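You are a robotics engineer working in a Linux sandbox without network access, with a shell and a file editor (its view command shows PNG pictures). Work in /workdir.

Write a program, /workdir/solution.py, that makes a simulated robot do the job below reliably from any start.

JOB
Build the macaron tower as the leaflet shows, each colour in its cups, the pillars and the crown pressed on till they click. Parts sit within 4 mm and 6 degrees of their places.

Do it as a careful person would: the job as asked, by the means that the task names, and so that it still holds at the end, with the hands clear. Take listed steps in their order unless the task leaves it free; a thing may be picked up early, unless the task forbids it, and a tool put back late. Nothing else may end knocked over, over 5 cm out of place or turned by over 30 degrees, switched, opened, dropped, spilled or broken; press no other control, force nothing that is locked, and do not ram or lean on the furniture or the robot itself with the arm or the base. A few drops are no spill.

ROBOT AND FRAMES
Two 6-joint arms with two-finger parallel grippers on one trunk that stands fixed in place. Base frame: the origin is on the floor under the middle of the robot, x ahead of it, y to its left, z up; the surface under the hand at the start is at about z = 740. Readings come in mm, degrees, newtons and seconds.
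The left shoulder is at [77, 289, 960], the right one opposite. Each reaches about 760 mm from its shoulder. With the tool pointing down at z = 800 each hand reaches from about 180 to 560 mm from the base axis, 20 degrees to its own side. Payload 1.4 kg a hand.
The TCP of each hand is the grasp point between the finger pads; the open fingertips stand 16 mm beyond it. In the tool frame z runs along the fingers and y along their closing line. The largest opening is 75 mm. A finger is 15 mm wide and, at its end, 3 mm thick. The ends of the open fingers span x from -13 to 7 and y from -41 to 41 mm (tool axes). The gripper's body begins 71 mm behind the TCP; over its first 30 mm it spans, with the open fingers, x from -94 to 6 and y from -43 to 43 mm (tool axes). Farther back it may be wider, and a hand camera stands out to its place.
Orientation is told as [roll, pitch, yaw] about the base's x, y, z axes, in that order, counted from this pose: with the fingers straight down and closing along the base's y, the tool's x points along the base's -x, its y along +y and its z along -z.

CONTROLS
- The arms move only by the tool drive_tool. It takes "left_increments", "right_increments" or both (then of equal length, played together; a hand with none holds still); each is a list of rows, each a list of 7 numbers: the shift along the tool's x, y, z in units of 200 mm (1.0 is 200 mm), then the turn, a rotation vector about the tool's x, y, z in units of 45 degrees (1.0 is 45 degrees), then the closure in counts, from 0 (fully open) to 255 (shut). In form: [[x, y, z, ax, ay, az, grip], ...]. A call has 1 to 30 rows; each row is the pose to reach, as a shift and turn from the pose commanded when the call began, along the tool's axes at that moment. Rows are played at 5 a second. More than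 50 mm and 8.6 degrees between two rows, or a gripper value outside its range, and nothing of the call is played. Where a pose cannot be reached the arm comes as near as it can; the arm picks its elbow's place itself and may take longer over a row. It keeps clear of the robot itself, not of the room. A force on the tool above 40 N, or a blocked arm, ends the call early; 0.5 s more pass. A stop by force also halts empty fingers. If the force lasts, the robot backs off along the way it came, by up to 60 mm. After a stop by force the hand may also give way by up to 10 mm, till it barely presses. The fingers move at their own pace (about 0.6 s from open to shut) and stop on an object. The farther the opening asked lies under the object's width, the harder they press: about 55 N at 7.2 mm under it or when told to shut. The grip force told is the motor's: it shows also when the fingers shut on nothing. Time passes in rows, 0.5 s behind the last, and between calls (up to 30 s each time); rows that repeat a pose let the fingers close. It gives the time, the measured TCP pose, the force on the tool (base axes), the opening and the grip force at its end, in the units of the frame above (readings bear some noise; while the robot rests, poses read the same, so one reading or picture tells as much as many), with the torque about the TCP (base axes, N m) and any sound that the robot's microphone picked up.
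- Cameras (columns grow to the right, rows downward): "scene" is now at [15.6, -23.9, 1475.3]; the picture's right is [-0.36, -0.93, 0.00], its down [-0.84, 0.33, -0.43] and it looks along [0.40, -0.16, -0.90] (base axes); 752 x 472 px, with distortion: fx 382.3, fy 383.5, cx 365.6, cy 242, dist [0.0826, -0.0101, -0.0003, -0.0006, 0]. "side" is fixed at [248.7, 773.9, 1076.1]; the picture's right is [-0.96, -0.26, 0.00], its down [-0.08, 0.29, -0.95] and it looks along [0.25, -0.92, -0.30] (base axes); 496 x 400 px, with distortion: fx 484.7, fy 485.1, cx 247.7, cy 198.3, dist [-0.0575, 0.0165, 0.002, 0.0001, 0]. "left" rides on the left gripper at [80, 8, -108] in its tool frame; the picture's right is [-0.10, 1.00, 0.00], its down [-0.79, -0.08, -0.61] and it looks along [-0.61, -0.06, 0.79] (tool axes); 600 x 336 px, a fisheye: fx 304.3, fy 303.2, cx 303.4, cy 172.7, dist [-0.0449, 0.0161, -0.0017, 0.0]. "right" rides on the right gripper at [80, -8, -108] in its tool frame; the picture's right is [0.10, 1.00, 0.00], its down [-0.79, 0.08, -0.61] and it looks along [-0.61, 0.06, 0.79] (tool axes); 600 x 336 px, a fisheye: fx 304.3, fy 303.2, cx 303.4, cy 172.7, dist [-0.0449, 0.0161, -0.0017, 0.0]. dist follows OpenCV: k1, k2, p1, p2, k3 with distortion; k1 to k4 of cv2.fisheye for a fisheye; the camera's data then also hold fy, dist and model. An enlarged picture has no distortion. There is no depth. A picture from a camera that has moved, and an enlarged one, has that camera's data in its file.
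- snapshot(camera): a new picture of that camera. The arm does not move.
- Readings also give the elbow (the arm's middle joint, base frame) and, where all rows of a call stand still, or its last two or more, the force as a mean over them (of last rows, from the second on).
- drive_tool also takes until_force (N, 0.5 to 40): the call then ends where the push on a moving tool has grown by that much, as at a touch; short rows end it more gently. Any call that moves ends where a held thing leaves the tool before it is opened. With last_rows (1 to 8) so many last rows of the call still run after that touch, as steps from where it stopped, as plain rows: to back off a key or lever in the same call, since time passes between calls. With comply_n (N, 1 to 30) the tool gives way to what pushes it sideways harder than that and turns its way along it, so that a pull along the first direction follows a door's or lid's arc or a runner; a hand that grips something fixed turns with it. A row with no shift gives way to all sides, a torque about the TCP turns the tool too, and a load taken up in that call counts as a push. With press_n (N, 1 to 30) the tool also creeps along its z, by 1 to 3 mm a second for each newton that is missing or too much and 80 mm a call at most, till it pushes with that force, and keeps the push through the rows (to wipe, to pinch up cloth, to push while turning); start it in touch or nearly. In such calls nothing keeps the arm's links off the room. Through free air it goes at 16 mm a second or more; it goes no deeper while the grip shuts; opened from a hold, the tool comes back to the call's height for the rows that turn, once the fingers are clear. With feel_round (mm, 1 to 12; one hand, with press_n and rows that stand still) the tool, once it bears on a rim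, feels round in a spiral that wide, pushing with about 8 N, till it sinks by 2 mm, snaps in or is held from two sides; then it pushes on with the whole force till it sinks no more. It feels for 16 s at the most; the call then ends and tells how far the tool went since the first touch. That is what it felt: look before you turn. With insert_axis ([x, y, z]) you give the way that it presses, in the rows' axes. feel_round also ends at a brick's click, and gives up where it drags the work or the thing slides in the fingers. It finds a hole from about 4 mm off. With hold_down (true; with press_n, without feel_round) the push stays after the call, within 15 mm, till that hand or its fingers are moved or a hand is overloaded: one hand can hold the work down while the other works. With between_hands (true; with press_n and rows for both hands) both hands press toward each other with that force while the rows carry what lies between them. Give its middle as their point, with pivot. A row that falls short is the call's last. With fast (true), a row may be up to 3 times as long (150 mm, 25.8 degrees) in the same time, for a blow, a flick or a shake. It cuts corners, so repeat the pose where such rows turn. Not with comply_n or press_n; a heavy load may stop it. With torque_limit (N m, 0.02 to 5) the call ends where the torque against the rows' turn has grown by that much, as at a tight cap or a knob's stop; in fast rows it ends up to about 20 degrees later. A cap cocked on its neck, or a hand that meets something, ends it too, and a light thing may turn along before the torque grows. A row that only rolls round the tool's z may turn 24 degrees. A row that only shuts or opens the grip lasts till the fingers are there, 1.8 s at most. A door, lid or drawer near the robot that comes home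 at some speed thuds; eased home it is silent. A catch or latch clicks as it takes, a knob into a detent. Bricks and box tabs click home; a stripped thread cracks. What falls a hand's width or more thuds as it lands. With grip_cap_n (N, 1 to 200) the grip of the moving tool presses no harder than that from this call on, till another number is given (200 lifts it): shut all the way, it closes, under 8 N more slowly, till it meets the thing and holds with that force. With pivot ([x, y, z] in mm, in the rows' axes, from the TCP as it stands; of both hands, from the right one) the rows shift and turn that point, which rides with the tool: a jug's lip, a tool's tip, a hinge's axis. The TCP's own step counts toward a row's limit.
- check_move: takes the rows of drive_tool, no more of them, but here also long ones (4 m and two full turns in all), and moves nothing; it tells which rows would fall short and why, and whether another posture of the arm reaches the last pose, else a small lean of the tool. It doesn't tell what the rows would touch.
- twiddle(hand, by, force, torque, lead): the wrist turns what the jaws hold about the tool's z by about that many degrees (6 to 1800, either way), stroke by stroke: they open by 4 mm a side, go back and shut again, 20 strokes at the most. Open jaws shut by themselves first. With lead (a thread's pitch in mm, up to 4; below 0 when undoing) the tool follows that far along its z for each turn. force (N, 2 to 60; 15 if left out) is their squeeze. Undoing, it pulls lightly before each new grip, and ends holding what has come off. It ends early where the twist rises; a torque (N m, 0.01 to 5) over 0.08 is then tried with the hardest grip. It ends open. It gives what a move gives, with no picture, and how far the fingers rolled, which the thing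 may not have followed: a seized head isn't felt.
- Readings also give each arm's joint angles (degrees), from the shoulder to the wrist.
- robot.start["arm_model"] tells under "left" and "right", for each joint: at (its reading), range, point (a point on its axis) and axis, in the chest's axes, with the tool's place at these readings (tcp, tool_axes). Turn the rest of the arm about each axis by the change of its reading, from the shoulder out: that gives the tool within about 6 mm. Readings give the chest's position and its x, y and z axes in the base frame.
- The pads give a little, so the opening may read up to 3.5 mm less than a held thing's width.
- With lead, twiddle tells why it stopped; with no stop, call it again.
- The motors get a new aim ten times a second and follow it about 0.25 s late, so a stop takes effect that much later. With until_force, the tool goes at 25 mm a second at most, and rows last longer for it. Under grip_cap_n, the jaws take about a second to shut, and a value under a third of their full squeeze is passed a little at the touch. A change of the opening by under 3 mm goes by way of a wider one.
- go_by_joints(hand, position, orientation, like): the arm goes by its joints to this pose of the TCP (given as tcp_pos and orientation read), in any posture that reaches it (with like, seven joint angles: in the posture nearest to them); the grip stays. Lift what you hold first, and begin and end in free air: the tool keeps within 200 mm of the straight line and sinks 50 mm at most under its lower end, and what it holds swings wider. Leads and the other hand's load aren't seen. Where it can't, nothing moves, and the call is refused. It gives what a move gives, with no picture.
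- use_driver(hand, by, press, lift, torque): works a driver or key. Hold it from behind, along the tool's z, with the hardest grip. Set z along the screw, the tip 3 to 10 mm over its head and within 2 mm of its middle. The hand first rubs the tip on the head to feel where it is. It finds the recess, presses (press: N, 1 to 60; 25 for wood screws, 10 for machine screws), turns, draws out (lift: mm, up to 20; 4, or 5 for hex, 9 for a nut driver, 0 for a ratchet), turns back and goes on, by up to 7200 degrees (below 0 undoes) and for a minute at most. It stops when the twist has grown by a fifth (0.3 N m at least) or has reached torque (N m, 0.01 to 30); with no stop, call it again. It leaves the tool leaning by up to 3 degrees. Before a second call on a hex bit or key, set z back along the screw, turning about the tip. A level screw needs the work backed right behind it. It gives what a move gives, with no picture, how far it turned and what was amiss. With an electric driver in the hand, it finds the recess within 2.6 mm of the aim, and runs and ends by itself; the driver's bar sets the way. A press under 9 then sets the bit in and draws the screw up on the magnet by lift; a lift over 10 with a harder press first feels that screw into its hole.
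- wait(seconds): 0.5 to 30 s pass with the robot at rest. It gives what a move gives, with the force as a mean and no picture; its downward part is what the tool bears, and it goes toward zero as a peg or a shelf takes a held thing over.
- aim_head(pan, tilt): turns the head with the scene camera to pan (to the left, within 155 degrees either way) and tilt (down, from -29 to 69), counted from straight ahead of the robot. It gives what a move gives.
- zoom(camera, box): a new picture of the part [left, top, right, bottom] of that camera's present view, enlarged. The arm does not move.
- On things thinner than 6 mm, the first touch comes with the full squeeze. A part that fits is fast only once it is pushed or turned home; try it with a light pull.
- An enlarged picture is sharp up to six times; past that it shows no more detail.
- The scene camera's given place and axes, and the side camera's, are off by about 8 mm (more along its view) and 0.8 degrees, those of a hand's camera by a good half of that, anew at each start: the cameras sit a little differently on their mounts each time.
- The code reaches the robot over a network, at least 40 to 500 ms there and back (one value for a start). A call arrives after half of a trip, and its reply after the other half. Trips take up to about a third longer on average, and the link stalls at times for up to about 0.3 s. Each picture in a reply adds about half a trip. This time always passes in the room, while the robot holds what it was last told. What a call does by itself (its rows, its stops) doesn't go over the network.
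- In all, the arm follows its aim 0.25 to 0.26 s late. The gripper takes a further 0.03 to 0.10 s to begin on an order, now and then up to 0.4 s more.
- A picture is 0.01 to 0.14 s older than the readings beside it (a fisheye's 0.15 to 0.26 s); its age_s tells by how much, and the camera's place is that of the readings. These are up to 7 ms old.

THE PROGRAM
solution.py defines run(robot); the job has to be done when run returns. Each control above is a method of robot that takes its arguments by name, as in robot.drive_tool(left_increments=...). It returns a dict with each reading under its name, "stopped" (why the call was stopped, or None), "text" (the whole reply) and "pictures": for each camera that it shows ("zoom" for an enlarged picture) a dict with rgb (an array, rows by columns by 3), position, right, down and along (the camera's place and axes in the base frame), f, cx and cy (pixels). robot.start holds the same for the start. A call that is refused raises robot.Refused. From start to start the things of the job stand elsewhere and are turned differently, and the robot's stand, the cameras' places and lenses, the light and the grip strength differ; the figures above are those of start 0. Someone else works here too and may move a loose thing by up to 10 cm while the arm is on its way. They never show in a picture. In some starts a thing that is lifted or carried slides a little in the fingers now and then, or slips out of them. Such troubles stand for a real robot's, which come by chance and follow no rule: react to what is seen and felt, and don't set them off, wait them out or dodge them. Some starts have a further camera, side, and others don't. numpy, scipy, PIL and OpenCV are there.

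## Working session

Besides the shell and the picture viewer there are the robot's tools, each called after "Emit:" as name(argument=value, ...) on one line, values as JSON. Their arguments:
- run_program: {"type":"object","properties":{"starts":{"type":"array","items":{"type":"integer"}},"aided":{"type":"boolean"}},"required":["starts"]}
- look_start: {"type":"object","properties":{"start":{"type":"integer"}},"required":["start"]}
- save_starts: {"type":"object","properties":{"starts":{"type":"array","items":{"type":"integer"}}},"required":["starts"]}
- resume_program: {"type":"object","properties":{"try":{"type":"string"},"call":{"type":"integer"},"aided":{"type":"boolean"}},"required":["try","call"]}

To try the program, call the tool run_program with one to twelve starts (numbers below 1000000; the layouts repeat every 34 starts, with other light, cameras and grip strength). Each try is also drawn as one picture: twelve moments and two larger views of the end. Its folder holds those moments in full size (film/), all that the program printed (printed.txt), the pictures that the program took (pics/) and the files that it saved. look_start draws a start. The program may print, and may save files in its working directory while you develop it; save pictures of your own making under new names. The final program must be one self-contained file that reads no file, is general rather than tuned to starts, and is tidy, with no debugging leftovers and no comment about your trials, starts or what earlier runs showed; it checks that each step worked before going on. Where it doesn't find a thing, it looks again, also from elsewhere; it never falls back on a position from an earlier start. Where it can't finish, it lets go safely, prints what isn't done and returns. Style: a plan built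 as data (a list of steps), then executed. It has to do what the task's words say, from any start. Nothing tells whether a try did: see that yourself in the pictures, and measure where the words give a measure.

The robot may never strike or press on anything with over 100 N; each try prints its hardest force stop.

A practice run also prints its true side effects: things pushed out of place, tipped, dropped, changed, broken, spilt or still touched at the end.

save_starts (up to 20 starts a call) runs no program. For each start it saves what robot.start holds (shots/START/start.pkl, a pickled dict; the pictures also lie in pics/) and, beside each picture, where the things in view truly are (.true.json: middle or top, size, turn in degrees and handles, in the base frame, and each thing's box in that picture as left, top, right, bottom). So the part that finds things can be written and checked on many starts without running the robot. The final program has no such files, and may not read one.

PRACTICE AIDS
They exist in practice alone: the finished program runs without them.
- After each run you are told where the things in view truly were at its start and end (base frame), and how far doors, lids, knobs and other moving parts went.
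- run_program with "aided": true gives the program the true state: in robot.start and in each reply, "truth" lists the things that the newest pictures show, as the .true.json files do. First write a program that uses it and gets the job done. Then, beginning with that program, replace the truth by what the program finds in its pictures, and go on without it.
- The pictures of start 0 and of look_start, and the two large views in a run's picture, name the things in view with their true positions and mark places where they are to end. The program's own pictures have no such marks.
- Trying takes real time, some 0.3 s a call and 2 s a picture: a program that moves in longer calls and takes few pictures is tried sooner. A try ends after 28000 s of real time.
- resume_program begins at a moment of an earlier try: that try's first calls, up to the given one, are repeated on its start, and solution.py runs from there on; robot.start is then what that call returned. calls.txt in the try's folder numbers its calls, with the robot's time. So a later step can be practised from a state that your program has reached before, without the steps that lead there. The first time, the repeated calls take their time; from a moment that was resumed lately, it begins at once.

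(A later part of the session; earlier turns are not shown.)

```bash
cd /workdir && cat src/40_room.py
```

```text
# ---------------------------------------------------------------------------------------------- the room

TRAY_HALF, TRAY_FLOOR, TRAY_RIM = np.array([180.0, 107.0]), 4.0, 13.0
LEAFLET_HALF_WIDTH, LEAFLET_DEPTH, LEAFLET_HEIGHT = 210.0, 157.0, 252.0
CELL, MAP_CORNER, MAP_SHAPE = 3.0, np.array([120.0, -950.0]), (270, 500)


@dataclass(eq=False)
class Thing:
    name: str
    pose: Pose
    host: "Thing" = None      # the part of the tower that it has been put on

    @property
    def shape(self):
        return SHAPES[self.name]

    @property
    def built(self):
        return self.name == "base" or self.host is not None

    def pieces(self):
        return pieces_of(self.name, self.pose)

    def cylinders(self):
        """Upright cylinders (x, y, radius, bottom, top) that cover it."""
        found = []
        for solid in self.shape.solids:
            radius, ends = max(r for r, _ in solid), self.pose.at([UP * solid[0][1], UP * solid[-1][1]])
            rise = radius * np.sin(np.radians(self.pose.tilt))
            found.append([*ends.mean(0)[:2], radius + flat_distance(*ends) / 2, ends[:, 2].min() - rise,
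                          ends[:, 2].max() + rise])
        return found


def gap(across, upward):
    """The distance from a solid, given the distances from its side and from its top or bottom."""
    return np.where((across > 0) & (upward > 0), np.hypot(across, upward), np.maximum(across, upward))


def gap_to_stand(points):
    x, y, z = points.T
    return gap(np.maximum(x - STAND_FRONT, np.abs(y) - STAND_HALF_WIDTH), np.maximum(z - STAND_TOP, STAND_BOTTOM - z))


def raised(tool, height):
    """The tool's pose straight above; close to the robot's stand, slanting away from it."""
    return tool.shifted([np.clip(STAND_FRONT + 20 + 0.5 * height - tool.p[0], 0, 0.6 * height), 0, height])


class Room:
    """What is known of the things on the table, and of what the arms must not touch."""

    def __init__(self):
        self.things = []
        self.tray = self.leaflet = self.table = self.table_half = None
        self.unexplored_top = TABLE + 110

    def all(self, name):
        return [thing for thing in self.things if thing.name == name]

    def one(self, name):
        found = self.all(name)
        if not found:
            raise Trouble(f"the {name} is not to be seen")
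        return found[0]

    def loose(self, name):
        return [thing for thing in self.all(name) if not thing.built]

    @property
    def deck(self):
        """The tower's top plate."""
        return max((thing for thing in self.things if thing.built and thing.shape.colour == "white"),
                   key=lambda thing: thing.pose.p[2])

    @property
    def twist(self):
        """How far the top plate is turned from the way that the leaflet shows."""
        return wrap(self.deck.pose.yaw - self.one("base").pose.yaw)

    def outside_tray(self, points):
        return np.max(np.abs(self.tray.local(points)[..., :2]) - TRAY_HALF, axis=-1)

    def outside_table(self, points):
        return np.max(np.abs(self.table.local(points)[..., :2]) - self.table_half, axis=-1)

    @property
    def levels(self):
        """The heights at which loose things may lie."""
        return [TABLE] + [thing.pose.p[2] + thing.shape.floor for thing in self.things if thing.built and thing.shape.cups]

    def ground(self, point):
        """The height of what a thing at a point stands on."""
        floors = [thing.pose.p[2] + thing.shape.floor for thing in self.things
                  if thing.built and thing.shape.cups and flat_distance(thing.pose.p, point) < thing.shape.radius]
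        return max([TABLE + (TRAY_FLOOR if self.tray and self.outside_tray(point) < 0 else 0)]
                   + [z for z in floors if z < point[2] + 9])

    def gap_to_leaflet(self, points):
        if not self.leaflet:
            return np.full(len(points), np.inf)
        x, y, height = self.leaflet.local(points).T
        before = (height * LEAFLET_DEPTH - x * LEAFLET_HEIGHT) / np.hypot(LEAFLET_DEPTH, LEAFLET_HEIGHT)
        beside = np.abs(y) - LEAFLET_HALF_WIDTH if self.table else before
        return gap(beside, np.maximum(before, height - LEAFLET_HEIGHT))

    def is_in_sight(self, eye, point):
        """Whether neither the robot's stand nor the leaflet lies between an eye and a point."""
        line = np.linspace(eye, point + 10 * UP, 30)
        return gap_to_stand(line).min() > 8 and not (self.table and self.gap_to_leaflet(line).min() < 0)

    def around(self, point, but=()):
        """The pieces of the things that stand near a point."""
        return [piece for thing in self.things if thing not in but and flat_distance(thing.pose.p, point) < 220
                for piece in thing.pieces()]

    def obstacles(self, things):
        """A function that gives each sphere's distance from the furniture and the given things."""
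        cylinders = np.array([c for thing in things for c in thing.cylinders()])

        def distances(points):
            places, z = points[:, :3], points[:, 2]
            gaps = [z - self.unexplored_top, np.hypot(places[:, 0], places[:, 1]) - MAST_RADIUS, gap_to_stand(places),
                    self.gap_to_leaflet(places) - 3]
            if len(cylinders):
                across = np.hypot(places[:, :1] - cylinders[:, 0], places[:, 1:2] - cylinders[:, 1]) - cylinders[:, 2]
                gaps.append(gap(across, np.maximum(cylinders[:, 3] - z[:, None], z[:, None] - cylinders[:, 4])).min(1))
            if self.tray:
                outside = self.outside_tray(places)
                gaps += [gap(outside, z - TABLE - TRAY_FLOOR), gap(np.abs(outside + 5) - 5, z - TABLE - TRAY_RIM)]
            if self.table:
                x, y, _ = self.table.local(places).T
                gaps += [self.table_half[0] + 15 - x, self.table_half[1] + 40 + y]
            return np.min(gaps, axis=0) - points[:, 3]

        return distances


def map_of(view, image, z):
    """An image of the view, laid out on a map of the level z; and where the view shows that level."""
    cells = np.moveaxis(np.indices(MAP_SHAPE), 0, -1) * CELL + MAP_CORNER
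    points = np.concatenate([cells, np.full(MAP_SHAPE + (1,), z)], -1)
    pixels = view.project(points).astype(np.float32)
    visible = cv2.remap(cv2.dilate(view.hand_mask, square(7)), pixels, None, cv2.INTER_NEAREST, borderValue=1) == 0
    visible &= np.linalg.norm(points - view.camera.p, axis=-1) < 2.2 * (view.camera.p[2] - z)
    return cv2.remap(image, pixels, None, cv2.INTER_LINEAR) * visible, visible


def table_map(views):
    """A map of the table's level: 1 where some view shows the bare table, -1 where only something else."""
    likeness, visible = zip(*(map_of(view, view.likeness("table") * (view.value > 45), TABLE) for view in views))
    return np.where(np.max(likeness, axis=0) > 0.5, 1, -1).astype(np.float32) * np.any(visible, axis=0)


def peaks_of(image, least, spacing):
    """Where the image is at its highest, as (row, column), the highest first."""
    peaks = np.argwhere((image == cv2.dilate(image, square(2 * spacing + 1))) & (image > least))
    return peaks[np.argsort(-image[tuple(peaks.T)])]


def match_pattern(chart, points, signs, yaws):
    """The level pose at which points with the given signs agree best with the map, and how well (up to 1)."""
    size = int(np.linalg.norm(points, axis=1).max() / CELL) + 2
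    chart, best = cv2.GaussianBlur(chart, (0, 0), 0.8), (None, -1.0)
    for yaw in yaws:
        kernel = np.zeros((2 * size + 1,) * 2, np.float32)
        cells = np.round(points @ about_z(yaw)[:2, :2].T / CELL).astype(int) + size
        np.add.at(kernel, tuple(cells.T), signs / len(signs))
        scores = cv2.filter2D(chart, -1, kernel, borderType=cv2.BORDER_CONSTANT)
        cell = np.unravel_index(scores.argmax(), scores.shape)
        if scores[cell] > best[1]:
            best = Pose([*(np.array(cell) * CELL + MAP_CORNER), TABLE], about_z(yaw)), float(scores[cell])
    return best


def find_outline_on_table(chart, low, high, yaws, open_behind=False):
    """Finds a rectangle that covers the table, from low to high in its own axes."""
    points = np.moveaxis(np.mgrid[low[0] - 12:high[0] + 12:2, low[1] - 12:high[1] + 12:2], 0, -1).reshape(-1, 2) + 1
    outside = np.max(np.maximum(low - points, points - high), axis=1)
    keep = (outside > -12) & (points[:, 0] < (high[0] - 12 if open_behind else np.inf))
    pose, _ = match_pattern(chart, points[keep], np.sign(outside[keep]), yaws)
    return match_pattern(chart, points[keep], np.sign(outside[keep]), pose.yaw + np.arange(-2, 2.1, 0.5))


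def find_furniture(room, views):
    """Finds the table, and on it the tray and the leaflet. Tells whether the views showed them."""
    chart = table_map(views)
    tray, tray_score = find_outline_on_table(chart, -TRAY_HALF, TRAY_HALF, np.arange(-90, 90, 4))
    leaflet, leaflet_score = find_outline_on_table(
        chart, np.array([0, -LEAFLET_HALF_WIDTH]), np.array([90, LEAFLET_HALF_WIDTH]), np.arange(-32, 33, 4), True)
    if tray_score < 0.3 or leaflet_score < 0.45:
        return False
    bare = cv2.morphologyEx((chart > 0).astype(np.uint8), cv2.MORPH_OPEN, square(4))
    _, labels, stats, _ = cv2.connectedComponentsWithStats(cv2.dilate(bare, square(7)))
    cells = np.argwhere((labels == 1 + stats[1:, cv2.CC_STAT_AREA].argmax()) & (bare > 0))
    middle, size, yaw = cv2.minAreaRect((cells * CELL + MAP_CORNER).astype(np.float32))
    room.table, room.table_half = Pose([*middle, TABLE], about_z(wrap(yaw, 90))), np.array(sorted(size)) / 2
    room.tray, room.leaflet = tray, leaflet
    return True


# ---------------------------------------------------------------------------------------------- finding things

def plate_guesses(view, name, blocked):
    """Poses at which a plate's cups would lie on gold rings of the picture."""
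    shape, cups = SHAPES[name], np.array(cup_places(name))
    radius = np.hypot(*np.mgrid[-9:10, -9:10]) * CELL
    on_ring, inside = (radius > CUP_INNER) & (radius < CUP_OUTER), radius < CUP_INNER - 4
    gold, _ = map_of(view, np.clip(view.likeness("gold"), 0, 1) * (blocked == 0), TABLE + shape.floor + 2)
    scores = cv2.filter2D(gold, -1, on_ring / on_ring.sum() - inside / inside.sum())
    rings = np.array([[*(cell * CELL + MAP_CORNER), TABLE + shape.floor] for cell in peaks_of(scores, 0.22, 8)[:30]])
    chord, ranked = flat_distance(*cups[:2]), []
    for a, b in itertools.permutations(rings, 2):
        if abs(flat_distance(a, b) / chord - 1) < 0.2:
            axes = about_z(heading(b - a) - heading(cups[1] - cups[0]))
            pose = Pose((a + b) / 2 - axes @ cups[:2].mean(0), axes)
            offs = np.linalg.norm(pose.at(cups)[:, None] - rings, axis=-1)
            matched = offs.min(1) < 18
            ranked.append((matched.sum(), pose, cups[matched], view.project(rings[offs.argmin(1)[matched]])))
    for count, pose, points, pixels in sorted(ranked, key=lambda entry: -entry[0])[:3]:
        if count >= max(2, len(cups) - 3):
            change = least_squares(lambda x: np.r_[(view.project(pose.nudged(x).at(points)) - pixels).ravel(),
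                                                   x[:3] / 15, x[3:] / [2, 2, 10]], np.zeros(6)).x
            yield pose.nudged(change)


def blob_guesses(view, name, blocked):
    """Poses at which a macaron or a gold part would stand on thick patches of its colour."""
    shape, room = SHAPES[name], view.hand.room
    mask = cv2.morphologyEx((view.likeness(shape.colour) > 0.55).astype(np.uint8), cv2.MORPH_CLOSE, square(3))
    depth = cv2.GaussianBlur(cv2.distanceTransform(mask * (blocked == 0), cv2.DIST_L2, 5), (0, 0), 1.5)
    heights = [16] if name in FLAVOURS else np.arange(shape.solids[0][-1][1], 15, -18)
    levels = room.levels if name in FLAVOURS else [TABLE]
    for (row, column), height, level in itertools.product(peaks_of(depth, 2.5, 5), heights, levels):
        point = view.on_level([column, row], level + height)
        foot = point - height * UP
        if (flat_distance(point, view.camera.p) < 650 and 7 < depth[row, column] / view.scale(point) < 30
                and abs(room.ground(foot) - level) < 9):
            yield Pose(foot)


def guesses(room, view, name, but=()):
    """Poses at which the picture may show such a part, leaving out the things that are known."""
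    if name in ON_EDGE:
        return [Pose(guess.p, about_z(yaw)) for guess in guesses(room, view, ON_EDGE[name], but)
                for yaw in range(0, 180, 30)]
    colour = SHAPES[name].colour
    alike = {colour} if name in FLAVOURS else {"white"}
    blocked = view.hidden([piece for thing in room.things if thing not in but and thing.shape.colour in alike
                           for piece in thing.pieces()])
    found = (plate_guesses if colour == "white" else blob_guesses)(view, name, blocked)
    return [guess for guess in found if room.is_in_sight(view.camera.p, guess.p)]


def filled(view, name, pose, others):
    """The share of a part's visible inside that has its colour."""
    pieces = [Piece(name, MACARON[-3:], pose, pose.p[2])] if name in FLAVOURS else pieces_of(name, pose)
    mask = np.zeros(view.shape, np.uint8)
    for piece in pieces:
        view.paint(mask, piece.borders(view))
    hidden = view.hidden(view.far_to_near(pieces[:1] + others), pieces[0])
    inside = (cv2.erode(mask, square(3)) > 0) & (hidden == 0)
    colour = SHAPES[name].colour
    return np.sum(view.measure(colour, view.rgb[inside])[0] > 1.3 * least_likeness(colour)) / max(inside.sum(), 1)


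def test_guess(room, view, name, guess, reach, but=()):
    """Fits a part that stands near the guess. Gives the fit, and how well it agrees with the picture (up to 1)."""
    others = room.around(guess.p, but)
    level = Pose([*guess.p[:2], room.ground(guess.p)], about_z(guess.yaw))
    fit = fit_part(view, name, level, [10, 10, 2.5, 1, 1, 8], others, reach)
    if abs(fit.pose.p[2] - level.p[2]) > 15 or not fit.count:
        return fit, 0.0
    return fit, fit.share * (fit.share if SHAPES[name].colour == "white" else filled(view, name, fit.pose, others))


def examine(room, views, name, guess, source):
    """Tests a guess in the view that it came from, then in the nearest others. Gives the pose, and a score that
    is positive where the thing is there."""
    fits, score, evidence = [], 0.0, 0.0
    for view in sorted(views, key=lambda view: (view is not source, np.linalg.norm(view.camera.p - guess.p))):
        if view.shows(guess.p) and evidence < 4:
            fit, quality = test_guess(room, view, name, guess, 6.0 if fits else 9.0)
            seen = min(fit.visible / 70, 1.0)
            score += (quality - 0.45) * seen * min(view.scale(guess.p), 1.0)
            evidence += seen
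            if quality > 0.55 and seen > 0.35:
                fits.append((fit.count * view.scale(guess.p) ** 2, fit.pose))
                guess = fits[0][1]
        if not fits:
            return guess, -1.0
    weights = [weight for weight, _ in fits]
    pose = guess.nudged(np.average([guess.change_to(pose) for _, pose in fits], axis=0, weights=weights))
    return Pose([*pose.p[:2], room.ground(pose.p)], about_z(pose.yaw)), score


def missing(room):
    """The names of the things that the plan needs and that have not been found."""
    needed = Counter(["base"] + [step[1] for step in PLAN])
    return needed - Counter(ON_EDGE.get(thing.name, thing.name) for thing in room.things)


def is_vacant(room, name, pose, but=()):
    if room.table and room.outside_table(pose.p) > 10:
        return False
    return all(flat_distance(pose.p, thing.pose.p) > thing.shape.radius + SHAPES[name].radius - 10
               for thing in room.things if abs(thing.pose.p[2] - pose.p[2]) < 11 and thing not in but
               and not (thing.host and thing.shape.cups))


def find_missing(room, views, fallen=()):
    """Adds to the room whichever of the missing things the views show. A part is sought after those that it
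    could be taken for a piece of."""
    def is_missing(name):
        return missing(room)[ON_EDGE.get(name, name)]

    for group in (["base"], ["large tier"], ["small tier"], [*FLAVOURS, *fallen, "crown", "long pillar"], ["short pillar"]):
        found = []
        for name in filter(is_missing, group):
            settled = []
            for view, guess in ((view, guess) for view in views for guess in guesses(room, view, name)):
                if is_vacant(room, name, guess) and all(flat_distance(guess.p, place) > 22 for place in settled):
                    pose, score = examine(room, views, name, guess, view)
                    found.append((score, name, pose))
                    if score > 0.3:
                        settled.append(pose.p)
                    if score > 0.5 and SHAPES[name].colour == "white":
                        break
        for score, name, pose in sorted(found, key=lambda entry: -entry[0]):
            if score > 0.08 and is_missing(name) and is_vacant(room, name, pose):
                room.things.append(Thing(name, pose))


def sight(room, view, thing, spread, reach=6.0):
    """The fit of a thing near where it is thought to be."""
    return fit_part(view, thing.name, thing.pose, spread, room.around(thing.pose.p, [thing]), reach)


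def review(room, view):
    """Takes note of loose things near the hand that have been moved."""
    unconfirmed = [thing for thing in room.things if not thing.built and thing is not view.hand.load
                   and flat_distance(thing.pose.p, view.tool.p) < 280
                   and not (view.shows(thing.pose.p) and sight(room, view, thing, [5, 5, 2, 1, 1, 4]).good)]
    for name in {thing.name for thing in unconfirmed}:
        for guess in guesses(room, view, name, unconfirmed):
            thing = min((thing for thing in unconfirmed if thing.name == name),
                        key=lambda thing: flat_distance(thing.pose.p, guess.p), default=None)
            if thing and flat_distance(thing.pose.p, guess.p) < 140 and is_vacant(room, name, guess, [thing]):
                fit, quality = test_guess(room, view, name, guess, 9.0, [thing])
                if quality > 0.75 and fit.count > 30 and view.scale(guess.p) > 0.8:
                    if flat_distance(thing.pose.p, fit.pose.p) > 20 or flat_distance(fit.pose.p, view.tool.p) < 40:
                        thing.pose = upright(fit.pose)
                    unconfirmed.remove(thing)


def sight_tower(room, view, start=None):
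    """Corrects the tower's place, and how its top plate is turned. Tells whether the picture showed them."""
    deck, tower = room.deck, [thing for thing in room.things if thing.built]
    parts = [thing for thing in tower if thing.pose.p[2] >= deck.pose.p[2] or thing.shape.colour == "gold"]
    level = deck.pose.shifted((TABLE - room.one("base").pose.p[2]) * UP) if start is None else start
    pieces = [piece.moved(level @ deck.pose.inverse()) for part in parts for piece in part.pieces()]
    for reach in (4.0, 10.0):
        fit = fit_outline(view, pieces, level, [reach, reach, 2.5, 0.3, 0.3, reach], room.around(deck.pose.p, parts), reach)
        if fit.good and fit.count > 50 and abs(fit.pose.p[2] - level.p[2]) < 10:
            motion, shift = upright(fit.pose) @ deck.pose.inverse(), fit.pose.p - deck.pose.p
            for thing in tower:
                thing.pose = upright(motion @ thing.pose) if deck in (thing, thing.host) else thing.pose.shifted(shift)
            return True
    return False


def seek_tower(room, view):
    """Finds the tower where it has been shifted on the table."""
    base, deck, rim = room.one("base"), room.deck, SHAPES["base"].radius
    points = np.vstack([circle(60)[:, :2] * (rim + off) for off in (-14, -7, 9, 16)])
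    cells = np.moveaxis(np.indices(MAP_SHAPE), 0, -1) * CELL + MAP_CORNER
    chart = table_map([view]) * (np.linalg.norm(cells - base.pose.p[:2], axis=-1) < rim + 140)
    place, _ = match_pattern(chart, points, np.sign(np.linalg.norm(points, axis=1) - rim), [0])
    return any(sight_tower(room, view, Pose(deck.pose.p + place.p - base.pose.p, about_z(deck.pose.yaw + twist)))
               for twist in (0, 12, -12, 24, -24))
```

```bash
cd /workdir && cat src/50_hand.py
```

```text
# ---------------------------------------------------------------------------------------------- the hands

FULL_OPENING = 75.0
JOINT_PACE = 5.5      # the most that a joint turns in a row
LEAST_BEND = 25.0     # with a straighter elbow the arm does not follow well
BEND = np.array([0, -0.49, 1, -0.51, 0, 0])     # bends a stretched arm and leaves the tool nearly in place
# An arm's errors: six joint offsets, six sags under its weight, a shift of the whole arm and one of the gripper.
ERRORS_LIKELY = np.r_[np.zeros(6), 0, 0.7, 0.4, 0.5, 1.0, 0, np.zeros(6)]
ERRORS_SPREAD = np.r_[1.5, 1, 1, 2.5, 2.5, 2.5, 0.01, 0.6, 0.5, 0.6, 0.6, 0.01, 12, 12, 10, 2, 1, 2]


def true_joints(hand, q, errors):
    return q + errors[:6] + errors[6:12] * gravity_arms(hand, q)


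def true_pose(hand, q, errors):
    return forward(hand, true_joints(hand, q, errors)).shifted(errors[12:15]) @ Pose(errors[15:])


def friction(hand, q):
    """How far each joint trails its command."""
    return np.array([0.2, 0.14, 0.2, 0.28, 0.22, 0.25]) + [0, 0.88, 0.25, 0.16, 0.35, 0] * np.abs(gravity_arms(hand, q))


def rows_between(a, b):
    """How many rows at full pace lie between two poses."""
    cosine = (np.trace(a.R.T @ b.R) - 1) / 2
    return max(np.linalg.norm(b.p - a.p) / 36, np.degrees(np.arccos(np.clip(cosine, -1, 1))) / 6.0)


class Hand:
    """One arm with its gripper and camera. Poses are true ones; joint angles are those that the motors read."""

    def __init__(self, robot, name, readings, room):
        self.robot, self.name, self.readings, self.room = robot, name, readings, room
        self.errors, self.mount, self.cast = ERRORS_LIKELY, nominal_mount(name), np.zeros(2)
        self.grip, self.load, self.hold, self.other = 0, None, None, None
        self.aim, self.slack, self.lead = self.joints, np.zeros(6), np.zeros(6)
        self.snags, self.clicked = [], False

    def reading(self, key):
        return np.array(self.readings[f"{self.name}_{key}"], float)

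    @property
    def read_pose(self):
        axes = Rotation.from_euler("xyz", self.reading("orientation"), degrees=True).as_matrix()
        return Pose(self.reading("tcp_pos"), axes @ TOOL_DOWN)

    @property
    def joints(self):
        coarse, fine = self.reading("joint angles")[[0, 1, 3, 4, 5, 6]], inverse(self.name, self.read_pose)
        return coarse if np.abs(fine - coarse).max() > 0.2 else fine

    def pose_at(self, q):
        return true_pose(self.name, q, self.errors)

    @property
    def pose(self):
        return self.pose_at(self.joints)

    @property
    def opening(self):
        return float(self.reading("grip_width"))

    def joints_near(self, pose, spare=1.5):
        """The joint angles that come nearest to a pose, with so many degrees to spare."""
        q = inverse(self.name, pose.shifted(-self.errors[12:15]) @ Pose(-self.errors[15:])) - self.errors[:6]
        q = q - self.errors[6:12] * gravity_arms(self.name, q)
        return np.clip(q + BEND * max(LEAST_BEND - q[2], 0), *(JOINT_RANGE + [spare, -spare]).T)

    def joints_for(self, pose, spare=3.0):
        """The joint angles for a pose; None where it is out of reach."""
        q = self.joints_near(pose, spare)
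        return q if q[2] > LEAST_BEND + 2 and rows_between(self.pose_at(q), pose) < 0.05 else None

    def call(self, control, **arguments):
        try:
            reply = getattr(self.robot, control)(**arguments)
        except self.robot.Refused as refusal:
            raise Trouble(f"a call was refused: {refusal}") from refusal
        self.readings.update({key: value for key, value in reply.items() if key.startswith(("left_", "right_"))})
        if self.load:
            self.load.pose = self.pose @ self.hold
        for sound in re.findall("snap|click|pop", reply.get("heard") or ""):
            self.clicked = sound != "pop"
        return reply

    # ---- looking

    def look(self, box=None):
        reply = self.call("zoom", camera=self.name, box=box) if box else self.call("snapshot", camera=self.name)
        picture = reply["pictures"]["zoom" if box else self.name]
        return View(picture, self)

    def pose_to_see(self, point, distance, axes, off_axis=22.0):
        """The pose with these axes in which a point shows just beyond the fingertips."""
        return Pose(point - axes @ (self.mount.p + distance * about_y(-off_axis)[:, 2]), axes)

    # ---- keeping clear

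    def tool_spheres(self, opening=None, load=None, hold=None):
        spheres = [gripper_spheres(self.opening if opening is None else opening),
                   np.r_[self.mount.at([0, 0, -13]), 16]]
        if load:
            points = np.vstack([hold.at(points[::4]) for points in map(cloud, load.shape.solids)])
            spheres.append(np.c_[points, np.zeros(len(points))])
        return np.vstack(spheres)

    def gaps(self, tool_spheres, things, other_joints):
        """A function that tells, for given joint angles, how far each of the arm's spheres keeps from the things,
        the furniture, the other arm and its own shoulder."""
        others = np.vstack(arm_spheres(self.other.name, other_joints, self.other.tool_spheres()))
        others = others[others[:, 3] > 3] + [0, 0, 0, 32]
        distances, shift = self.room.obstacles(things), np.r_[self.errors[12:15], 0]
        true_spheres = tool_spheres + np.r_[self.errors[15:], 0]

        def at(q):
            true = np.vstack(arm_spheres(self.name, true_joints(self.name, q, self.errors), true_spheres)[:2]) + shift
            tool, links, root = arm_spheres(self.name, q, tool_spheres)      # the robot guards itself by its readings
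            own = np.minimum(apart(tool, root) + 8, gap_to_stand(tool[:, :3]) - tool[:, 3] - 8)
            return np.min([distances(true), apart(np.vstack([tool, links]), others),
                           np.r_[own, np.full(len(links), np.inf)]], axis=0)

        return at

    def clearance(self):
        """A function that tells how far the arm, as it is, keeps from everything at given joint angles."""
        gaps = self.gaps(self.tool_spheres(None, self.load, self.hold),
                         [thing for thing in self.room.things if thing is not self.load], self.other.joints)
        return lambda q: gaps(q).min()

    # ---- moving

    def drive(self, aims, **options):
        """Plays commands, each as (joint angles, slack, grip). Gives the reason if they were stopped."""
        while aims:
            origin, rows = forward(self.name, self.aim).inverse(), []
            for aim, _, grip in aims[:30]:
                step = origin @ forward(self.name, aim)
                rows.append([*map(float, step.p / 200), *map(float, turn_of(step.R) / 45), grip])
                if np.linalg.norm(turn_of(step.R)) > 90:
                    break
            reply = self.call("drive_tool", **{f"{self.name}_increments": rows}, **options)
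            self.aim, self.slack, self.grip = aims[len(rows) - 1]
            aims = aims[len(rows):]
            if reply["stopped"] or "out of reach" in reply["text"]:
                self.aim, self.slack = self.joints, np.zeros(6)
                return reply["stopped"] or "a row fell short"
        return None

    def follow(self, path, pace=1.0, touching=False):
        """Drives along joint angles, easing in and out. Each joint's command leads it by its friction, and by
        what it has lately fallen short."""
        poses = [forward(self.name, q) for q in path]
        lengths = np.maximum([rows_between(a, b) for a, b in zip(poses, poses[1:])],
                             np.abs(np.diff(path, axis=0)).max(1) / JOINT_PACE)
        lengths = np.r_[0, np.cumsum(lengths / pace + 1e-6)]
        for count in itertools.count(2):
            steps = np.minimum(np.minimum(0.12 * 2.5 ** np.arange(count)[::-1], 0.5 * (1 + np.arange(count))), 1)
            if steps.sum() >= lengths[-1]:
                break
        marks = np.cumsum(steps) / steps.sum() * lengths[-1]
        stations = np.stack([np.interp(marks, lengths, angles) for angles in np.transpose(path)], -1)
        spans, slack, aims = np.ptp(path, axis=0), self.slack, [(self.aim, self.slack, self.grip)]
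        for previous, q in zip([path[0], *stations], stations):
            slack = np.clip(slack + (spans > 0.08) * (q - previous) / 0.03, -1, 1)
            last, aim = aims[-1][0], np.where(spans > 0.08, q + self.lead + friction(self.name, q) * slack, self.aim)
            parts = 1 + int(rows_between(forward(self.name, last), forward(self.name, aim)) / 1.2)
            aims += [(part, slack, self.grip) for part in np.linspace(last, aim, parts + 1)[1:]]
        stopped = self.drive(aims[1:] + aims[-1:])
        if stopped:
            self.snag(f"the {self.name} hand was stopped: {stopped}")
        if not touching and np.linalg.norm(poses[-1].p - self.read_pose.p) > 22:
            self.snag(f"something holds the {self.name} hand back")
        if not touching and np.linalg.norm(self.reading("contact_force")) < 12:
            self.lead = 0.85 * self.lead + 0.35 * (spans > 0.4) * np.clip(path[-1] - self.joints, -1, 1)

    def glide(self, goal, pace=0.4, start=None, touching=False):
        """Moves in a straight line, or as near to that as the arm can."""
        start = start or self.pose
        shares = np.linspace(0, 1, 2 + int(4 * rows_between(start, goal)))
        path = [self.joints_near(start.nudged(start.change_to(goal) * share)) for share in shares]
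        if rows_between(self.pose_at(path[-1]), goal) > 0.6:
            raise Trouble("a pose is out of reach")
        self.follow(path, pace, touching)

    def settle(self, goal, within):
        """Corrects until the tool is in line with the goal."""
        for _ in range(4):
            if np.linalg.norm(self.pose.change_to(goal) * [1, 1, 0.4, 1, 1, 0.4]) < within:
                break
            if self.pose.p[2] > goal.p[2] + 7 and self.reading("contact_force")[2] > 5:
                self.snag(f"something is under the {self.name} hand")
            self.glide(goal)

    def snag(self, what):
        """Gives up a move, stops pushing, and remembers to avoid this pose."""
        self.snags.append(self.pose)
        self.drive(self.relaxing())
        raise Trouble(what)

    def retreats(self, q):
        """Joint angles that are higher up than the given ones, and nearer to the shoulder or farther out."""
        pose = self.pose_at(q)
        inward = -toward(SIDE[self.name] * q[0])
        shifts = [up * UP + back * inward
                  for up, back in ((50, 0), (40, 60), (110, 20), (110, 110), (190, 60), (40, 170), (200, 190))]
        found = [self.joints_for(pose.shifted(shift), 6.0) for shift in [*shifts, [70, 0, 50], [70, 0, 150]]]
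        found += [np.array([q[0], *tucked, 90, q[5]]) for tucked in ((5, 88, 79), (-12, 102, 79), (15, 75, 79))]
        return [q for q in found if q is not None]

    def route(self, end):
        """Joint angles along a short way to the end that keeps clear of everything."""
        clear, start = self.clearance(), self.joints
        nodes = [start, end] + self.retreats(start) + self.retreats(end)
        poses = [forward(self.name, q) for q in nodes]
        lengths = np.array([[rows_between(a, b) for b in poses] for a in poses])
        stops = range(2, len(nodes))
        ways = [(0, *via, 1) for count in range(3) for via in itertools.permutations(stops, count)]
        ways.sort(key=lambda way: sum(lengths[leg] + 0.5 for leg in zip(way, way[1:])))
        ends = [(poses[index].p, clear(nodes[index])) for index in (0, 1)]

        def leg(a, b):
            return np.linspace(nodes[a], nodes[b], 3 + int(2.5 * lengths[a, b]))[1:]

        @functools.lru_cache(maxsize=None)
        def is_free(a, b, margin):
            return all(clear(q) > min(margin, *(room - 3 + 0.12 * np.linalg.norm(forward(self.name, q).p - place)
                                                for place, room in ends)) for q in leg(a, b))

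        for margin in (28, 12):
            for way in ways:
                if all(is_free(a, b, margin) for a, b in zip(way, way[1:])):
                    return np.vstack([start] + [leg(a, b) for a, b in zip(way, way[1:])])
        self.snags.append(self.pose_at(end))
        raise Trouble(f"the {self.name} hand finds no free way")

    def travel(self, goal):
        end = self.joints_near(goal)
        if rows_between(self.pose_at(end), goal) > 0.25:
            raise Trouble("a pose is out of reach")
        self.follow(self.route(end))

    @property
    def rest(self):
        return Pose([250, -SIDE[self.name] * 470, 1000], tool_axes(-SIDE[self.name] * 20, 0))

    def park(self):
        if np.linalg.norm(self.pose.p - self.rest.p) > 30:
            self.travel(self.rest)

    def lower(self, goal, within=2.0):
        """Comes down on a goal from above, lining up on the way."""
        above = raised(goal, 9)
        for _ in range(3):
            self.glide(above)
            self.settle(above, 1.8)
            self.glide(goal, 0.2, touching=True)
            if flat_distance(self.pose.p, goal.p) < within:
                break
        short = self.pose.p[2] - goal.p[2]
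        if 2.5 < short < 9:
            self.glide(goal.shifted(-short * UP), 0.2, touching=True)
        if self.pose.p[2] > goal.p[2] + 6:
            self.snag(f"something is under the {self.name} hand")

    def rise(self, height):
        goal = raised(self.pose, height)
        for _ in range(3):
            self.glide(goal)
            if self.pose.p[2] > goal.p[2] - 12:
                return
        self.snag(f"the {self.name} hand does not come up")

    def push(self, goal, depths, is_home):
        """Aims ever deeper under a goal, which makes the soft joints press ever harder, till the load is home."""
        start = self.pose
        for depth in depths:
            deeper = goal.shifted(-depth * UP)
            self.glide(deeper, 0.1, start, touching=True)
            if is_home():
                return
            start = deeper
        self.snag(f"the {self.load.name} does not go home")

    def relaxing(self):
        """Commands that bring the aim back to where the arm is."""
        q, parts = self.joints, 1 + int(3 * rows_between(forward(self.name, self.aim), self.read_pose))
        return [(aim, np.zeros(6), self.grip) for aim in [*np.linspace(self.aim, q, parts + 1)[1:], q]]

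    def set_opening(self, opening, **options):
        """Opens or shuts the fingers. The joints are relaxed first, so that the jolt does not shift the hand."""
        grip = int(round(255 * np.clip(1 - opening / FULL_OPENING, 0, 1)))
        if self.drive(self.relaxing() + [(self.joints, np.zeros(6), grip)], **options):
            self.drive([(self.aim, self.slack, grip)], **options)
```

```bash
cd /workdir && cat src/70_grasp.py
```

```text
# ---------------------------------------------------------------------------------------------- choosing grasps

@dataclass(frozen=True)
class Grip:
    width: float      # of the part, where the pads hold it
    low: float        # the fingertips' height above its underside
    depth: float      # where its axis crosses the fingers, along the tool's z
    rise: float       # how far above the grasp the hand stops to look
    force: float


GRIPS = {
    "large tier": Grip(30, 11.5, 11, 45, 60), "small tier": Grip(30, 11.5, 11, 45, 60),
    "long pillar": Grip(26, 30, 4, 80, 60), "short pillar": Grip(26, 15, 4, 78, 60),
    "crown": Grip(48, 29, 6, 45, 60),
    **{name: Grip(41, 8, 10.5, 45, 25) for name in (*FLAVOURS, *ON_EDGE)},
}
PLAY = 14.0       # how much wider than a part the fingers open
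BEARINGS = np.arange(0, 360, 15)
FINGERTIP = np.array([(7, 0, 16), (-2.5, 0, 16), (-10.9, 0, 8)])
# A slant tells how far the hand leans and is rolled, and how far short of a part's middle the fingertips stay.
EASY_SLANTS = [(lean, 0, 0) for lean in (0, 10, 20, -10, 30, -20)]
STEEP_SLANTS = EASY_SLANTS + [(38, 0, 0), (-28, 0, 0), (45, 0, 0), (-36, 0, 0)]
FAR_SLANTS = STEEP_SLANTS + [(49, 0, 4)]
UTMOST_SLANTS = FAR_SLANTS + [(51, 14, 5), (51, -14, 5), (55, 25, 5), (55, -25, 5)]
SURE_BEND = 36.0  # with a straighter elbow a grasp may miss
# Where the fingertips bear on a macaron to drag it: behind its middle, beyond it, and above its underside.
DRAG_SPOTS = ((27, 5, 17), (22, 3, 22), (17, 0, 24), (13.5, 0, 25))
# How the hand leans, is rolled and swings aside when its shut fingertips touch a far thing, or a near one.
FAR_TOUCHES = list(itertools.product((42, 50, 57, 63, 68), (90, -90, 110, -110, 70, -70), (0, 12, -12)))
NEAR_TOUCHES = list(itertools.product((0, 15, -15, 30), (0, 45, -45, 90, -90), (0, 25, -25)))
DRAG_PRESS = 5.0  # how far under their touch the fingertips aim while they drag a thing
DRAG_SLIP = 12.0  # how much less than the fingertips the thing moves


def grasp_on(name, bearing, slant):
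    """The tool's pose, in a part's own axes."""
    grip, axes, short = GRIPS[name], tool_axes(bearing, *slant[:2]), slant[2]
    x, y, _ = grip.depth * axes[:, 2] + short * toward(bearing)
    return Pose([-x, -y, grip.low + short - (FINGERTIP @ axes[2]).min()], axes)


def strain(q):
    spare = np.minimum(q - JOINT_RANGE[:, 0], JOINT_RANGE[:, 1] - q).min()
    return max(10 - spare, 0) / 2 + max(45 - q[2], 0) / 5 + abs(q[4] - 90) / 15 + abs(q[5]) / 70


class Site:
    """Tells how awkward it is for a hand to take or leave a part at a pose, among the given things."""

    def __init__(self, hand, name, pose, things, opening=None, least_bend=0.0):
        self.hand, self.name, self.pose, self.least_bend, self.known = hand, name, pose, least_bend, {}
        spheres = hand.tool_spheres(GRIPS[name].width + PLAY if opening is None else opening)
        self.gaps = hand.gaps(spheres, things, hand.other.joints_near(hand.other.rest))
        self.caution = np.clip(0.7 + np.hypot(spheres[:, 0], spheres[:, 2] - 16) / 60, 1, 3.2)

    def cost(self, grasp):
        tool, worst = self.pose @ grasp, 0.0
        snags = sum(rows_between(tool, snag) < 3.5 and flat_distance(tool.p, snag.p) < 40 for snag in self.hand.snags)
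        for share in (0, 1, 0.4):
            q = self.hand.joints_for(raised(tool, share * GRIPS[self.name].rise), 4.0)
            if q is None or q[2] < self.least_bend or snags > 2:
                return np.inf
            gaps = self.gaps(q)
            room = min((gaps[:len(self.caution)] / self.caution).min(), gaps[len(self.caution):].min() / 3.5, 7.0)
            if room < 1.5:
                return np.inf
            worst = max(worst, 30 / room - 30 / 7 + strain(q))
        return worst + 15 * snags

    def costs(self, slant):
        """The cost from each bearing."""
        if slant not in self.known:
            self.known[slant] = np.array([self.cost(grasp_on(self.name, bearing, slant)) for bearing in BEARINGS])
        return self.known[slant]


@dataclass
class Way:
    """How a thing is moved: by which hand, with which grasp or touch, and to which pose."""
    cost: float
    hand: Hand
    grasp: Pose
    goal: Pose
    dragged: bool = False


def cheapest(ways):
    return min(filter(None, ways), key=lambda way: way.cost, default=None)


def way_between(start, end, slants):
    """The best way for a hand from one site to another. A tier has to arrive with its cups as they are wanted."""
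    name, best = start.name, None
    period = 360 // len(SHAPES[name].cups) if SHAPES[name].colour == "white" else 15
    mismatch = np.where((BEARINGS[:, None] - BEARINGS) % period, np.inf, 0)
    for slant in slants:
        effort = (abs(slant[0]) + 2 * abs(slant[1])) / (6 if name in FLAVOURS else 3) + 2 * (start.hand.name == "left")
        if (best is None or effort < best.cost) and np.isfinite(start.costs(slant)).any():
            costs = effort + start.costs(slant)[:, None] + end.costs(slant) + mismatch
            take, put = np.unravel_index(costs.argmin(), costs.shape)
            if costs[take, put] < (best.cost if best else np.inf):
                goal = end.pose @ Pose([0, 0, 0], about_z(BEARINGS[put] - BEARINGS[take]))
                best = Way(costs[take, put], start.hand, grasp_on(name, BEARINGS[take], slant), goal)
    return best


def margins(room, points, others):
    """How far points on the table lie from the other things, the tray's rim, the leaflet and the table's edge."""
    x, y, _ = room.leaflet.local(points).T
    return np.min([np.hypot(*(points - other.pose.p).T[:2]) - other.shape.radius - 20 * other.built for other in others]
                  + [np.abs(room.outside_tray(points) + 6) - 6, -room.outside_table(points),
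                     np.maximum(-x, np.abs(y) - LEAFLET_HALF_WIDTH)], axis=0)


def free_spots(room, thing):
    """Level places with room for a thing, those that suit the right hand first."""
    spots = np.moveaxis(np.mgrid[215:640:28, -680:380:28, TABLE:TABLE + 1], 0, -1).reshape(-1, 3)
    margin = margins(room, spots, [other for other in room.things if other is not thing]) - thing.shape.radius
    cost = (0.25 * np.linalg.norm(spots - thing.pose.p, axis=1) + 2 * np.maximum(30 - margin, 0)
            + np.maximum(np.hypot(*(spots - SHOULDER["right"]).T[:2]) - 430, 0) + np.maximum(260 - spots[:, 0], 0))
    return [Pose([*spots[index, :2], room.ground(spots[index])]) for index in np.argsort(cost) if margin[index] > 14]


class Planner:
    """Finds ways to move one thing, as if some of the others were not there."""

    def __init__(self, hands, thing, without=()):
        self.hands, self.room, self.thing = hands, hands[0].room, thing
        self.others = [other for other in self.room.things if other is not thing and other not in without]
        self.starts = self.sites(thing.pose, SURE_BEND)

    def sites(self, pose, least_bend=0.0):
        things = [Thing(self.thing.name, pose), *self.others]
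        return [Site(hand, self.thing.name, pose, things, least_bend=least_bend) for hand in self.hands]

    def way(self, starts, ends, slants):
        return cheapest(way_between(start, end, slants) for start, end in zip(starts, ends))

    def direct(self, goal):
        return self.way(self.starts, self.sites(goal), EASY_SLANTS)

    def carry(self, goal, slants=None):
        """A way to a free spot from which the goal is easier."""
        slants = slants or (FAR_SLANTS if self.thing.name in FLAVOURS else STEEP_SLANTS)
        if not self.way(self.starts, self.starts, slants):
            return None
        ends, found, halfway = self.sites(goal), [], None
        for spot in free_spots(self.room, self.thing):
            if flat_distance(spot.p, self.thing.pose.p) > 60:
                way = self.way(self.starts, self.sites(Pose(spot.p, about_z(self.thing.pose.yaw))), slants)
                onward = way and self.way(self.sites(way.goal), ends, EASY_SLANTS)
                halfway = halfway or way
                if onward:
                    way.cost += onward.cost
                    found.append(way)
            if len(found) == 5:
                break
        return cheapest(found) or halfway

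    def reach_for(self, goal):
        """Like carry, but at the very end of the arms' reach."""
        self.starts = self.sites(self.thing.pose)
        return self.carry(goal, UTMOST_SLANTS if self.thing.name in FLAVOURS else STEEP_SLANTS)

    def pulls(self, shoulder):
        """The free ways along the table that bring a far thing nearer to a shoulder, as (direction, length), the
        best first."""
        place = self.thing.pose.p
        least = min(margins(self.room, place[None], self.others)[0] - 1, self.thing.shape.radius + 2)
        found = []
        for way in circle(48):
            path = place + np.arange(0, 170, 4)[:, None] * way
            path = path[np.cumprod(margins(self.room, path, self.others) > least) > 0]
            gain = flat_distance(place, shoulder) - np.maximum(np.hypot(*(path - shoulder).T[:2]), 660)
            if gain.max() > 3:
                found.append((np.max(gain / (30 + 4 * np.arange(len(path)))), way, 4 * gain.argmax()))
        return [(way, length) for _, way, length in sorted(found, key=lambda pull: -pull[0])]

    def drag(self, _):
        """A way to pull a far thing a little nearer with the shut fingertips, which bear on the rear of a macaron,
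        or in a tier's foremost cup."""
        thing, place = self.thing, self.thing.pose.p
        shoulder = SHOULDER["left" if self.room.leaflet.local(place)[1] > 0 else "right"]
        for way, length in self.pulls(shoulder) if thing.shape.colour != "gold" else []:
            if thing.name in FLAVOURS:
                spots = [place - behind * way + beyond * toward(heading(place - shoulder)) + UP * z
                         for behind, beyond, z in DRAG_SPOTS]
                stroke = min(length, 16)
            else:
                spots, stroke = [max(thing.pose.at(cup_places(thing.name)), key=way.dot)], min(length, 40)
            goal = thing.pose.shifted((stroke + DRAG_SLIP) * way)
            for spot in spots:
                found = self.stroke(spot, goal, FAR_TOUCHES)
                if found:
                    return found
        return None

    def topple(self, _):
        """A rising stroke that tips over a macaron on its edge, if possible toward the side with more room."""
        pose = self.thing.pose
        ways = np.outer([1, -1], pose.R[:, 1])
        for way in ways[np.argsort(-margins(self.room, pose.p + 25 * ways, self.others))]:
            spot, goal = pose.p - 30 * way + 17 * UP, pose.shifted(38 * way + 28 * UP)
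            found = self.stroke(spot, goal, NEAR_TOUCHES + FAR_TOUCHES, [self.thing])
            if found:
                return found
        return None

    def stroke(self, spot, goal, touches, beside=()):
        """The best way to set the shut fingertips on a spot, beside some things, and to move them to a goal."""
        ways = []
        for hand in self.hands:
            start = Site(hand, self.thing.name, self.thing.pose, [*self.others, *beside], 0)
            end = Site(hand, self.thing.name, goal, self.others, 0)
            for lean, roll, swing in touches:
                axes = tool_axes(heading(spot - SHOULDER[hand.name]) + swing, lean, roll)
                touch = self.thing.pose.inverse() @ Pose(spot + 2 * UP - axes @ FINGERTIP[:2].mean(0), axes)
                cost = abs(abs(roll) - 90) / 5 + max(start.cost(touch), end.cost(touch))
                ways.append(np.isfinite(cost) and Way(cost, hand, touch, goal, True))
        return cheapest(ways)

    def aside(self, hand):
        """A free spot at which the hand can leave the thing, as it holds it."""
        turns, options = [Pose([0, 0, 0], about_z(bearing)) for bearing in BEARINGS], []
        for spot in free_spots(self.room, self.thing):
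            site = self.sites(spot)[self.hands.index(hand)]
            costs = [site.cost(turned @ hand.hold.inverse()) for turned in turns]
            if np.isfinite(min(costs)):
                options.append((min(costs) + 0.3 * len(options), spot @ turns[np.argmin(costs)]))
            if len(options) == 12:
                break
        if not options:
            raise Trouble(f"there is no room to put the {self.thing.name} down")
        return min(options, key=lambda option: option[0])[1]
```

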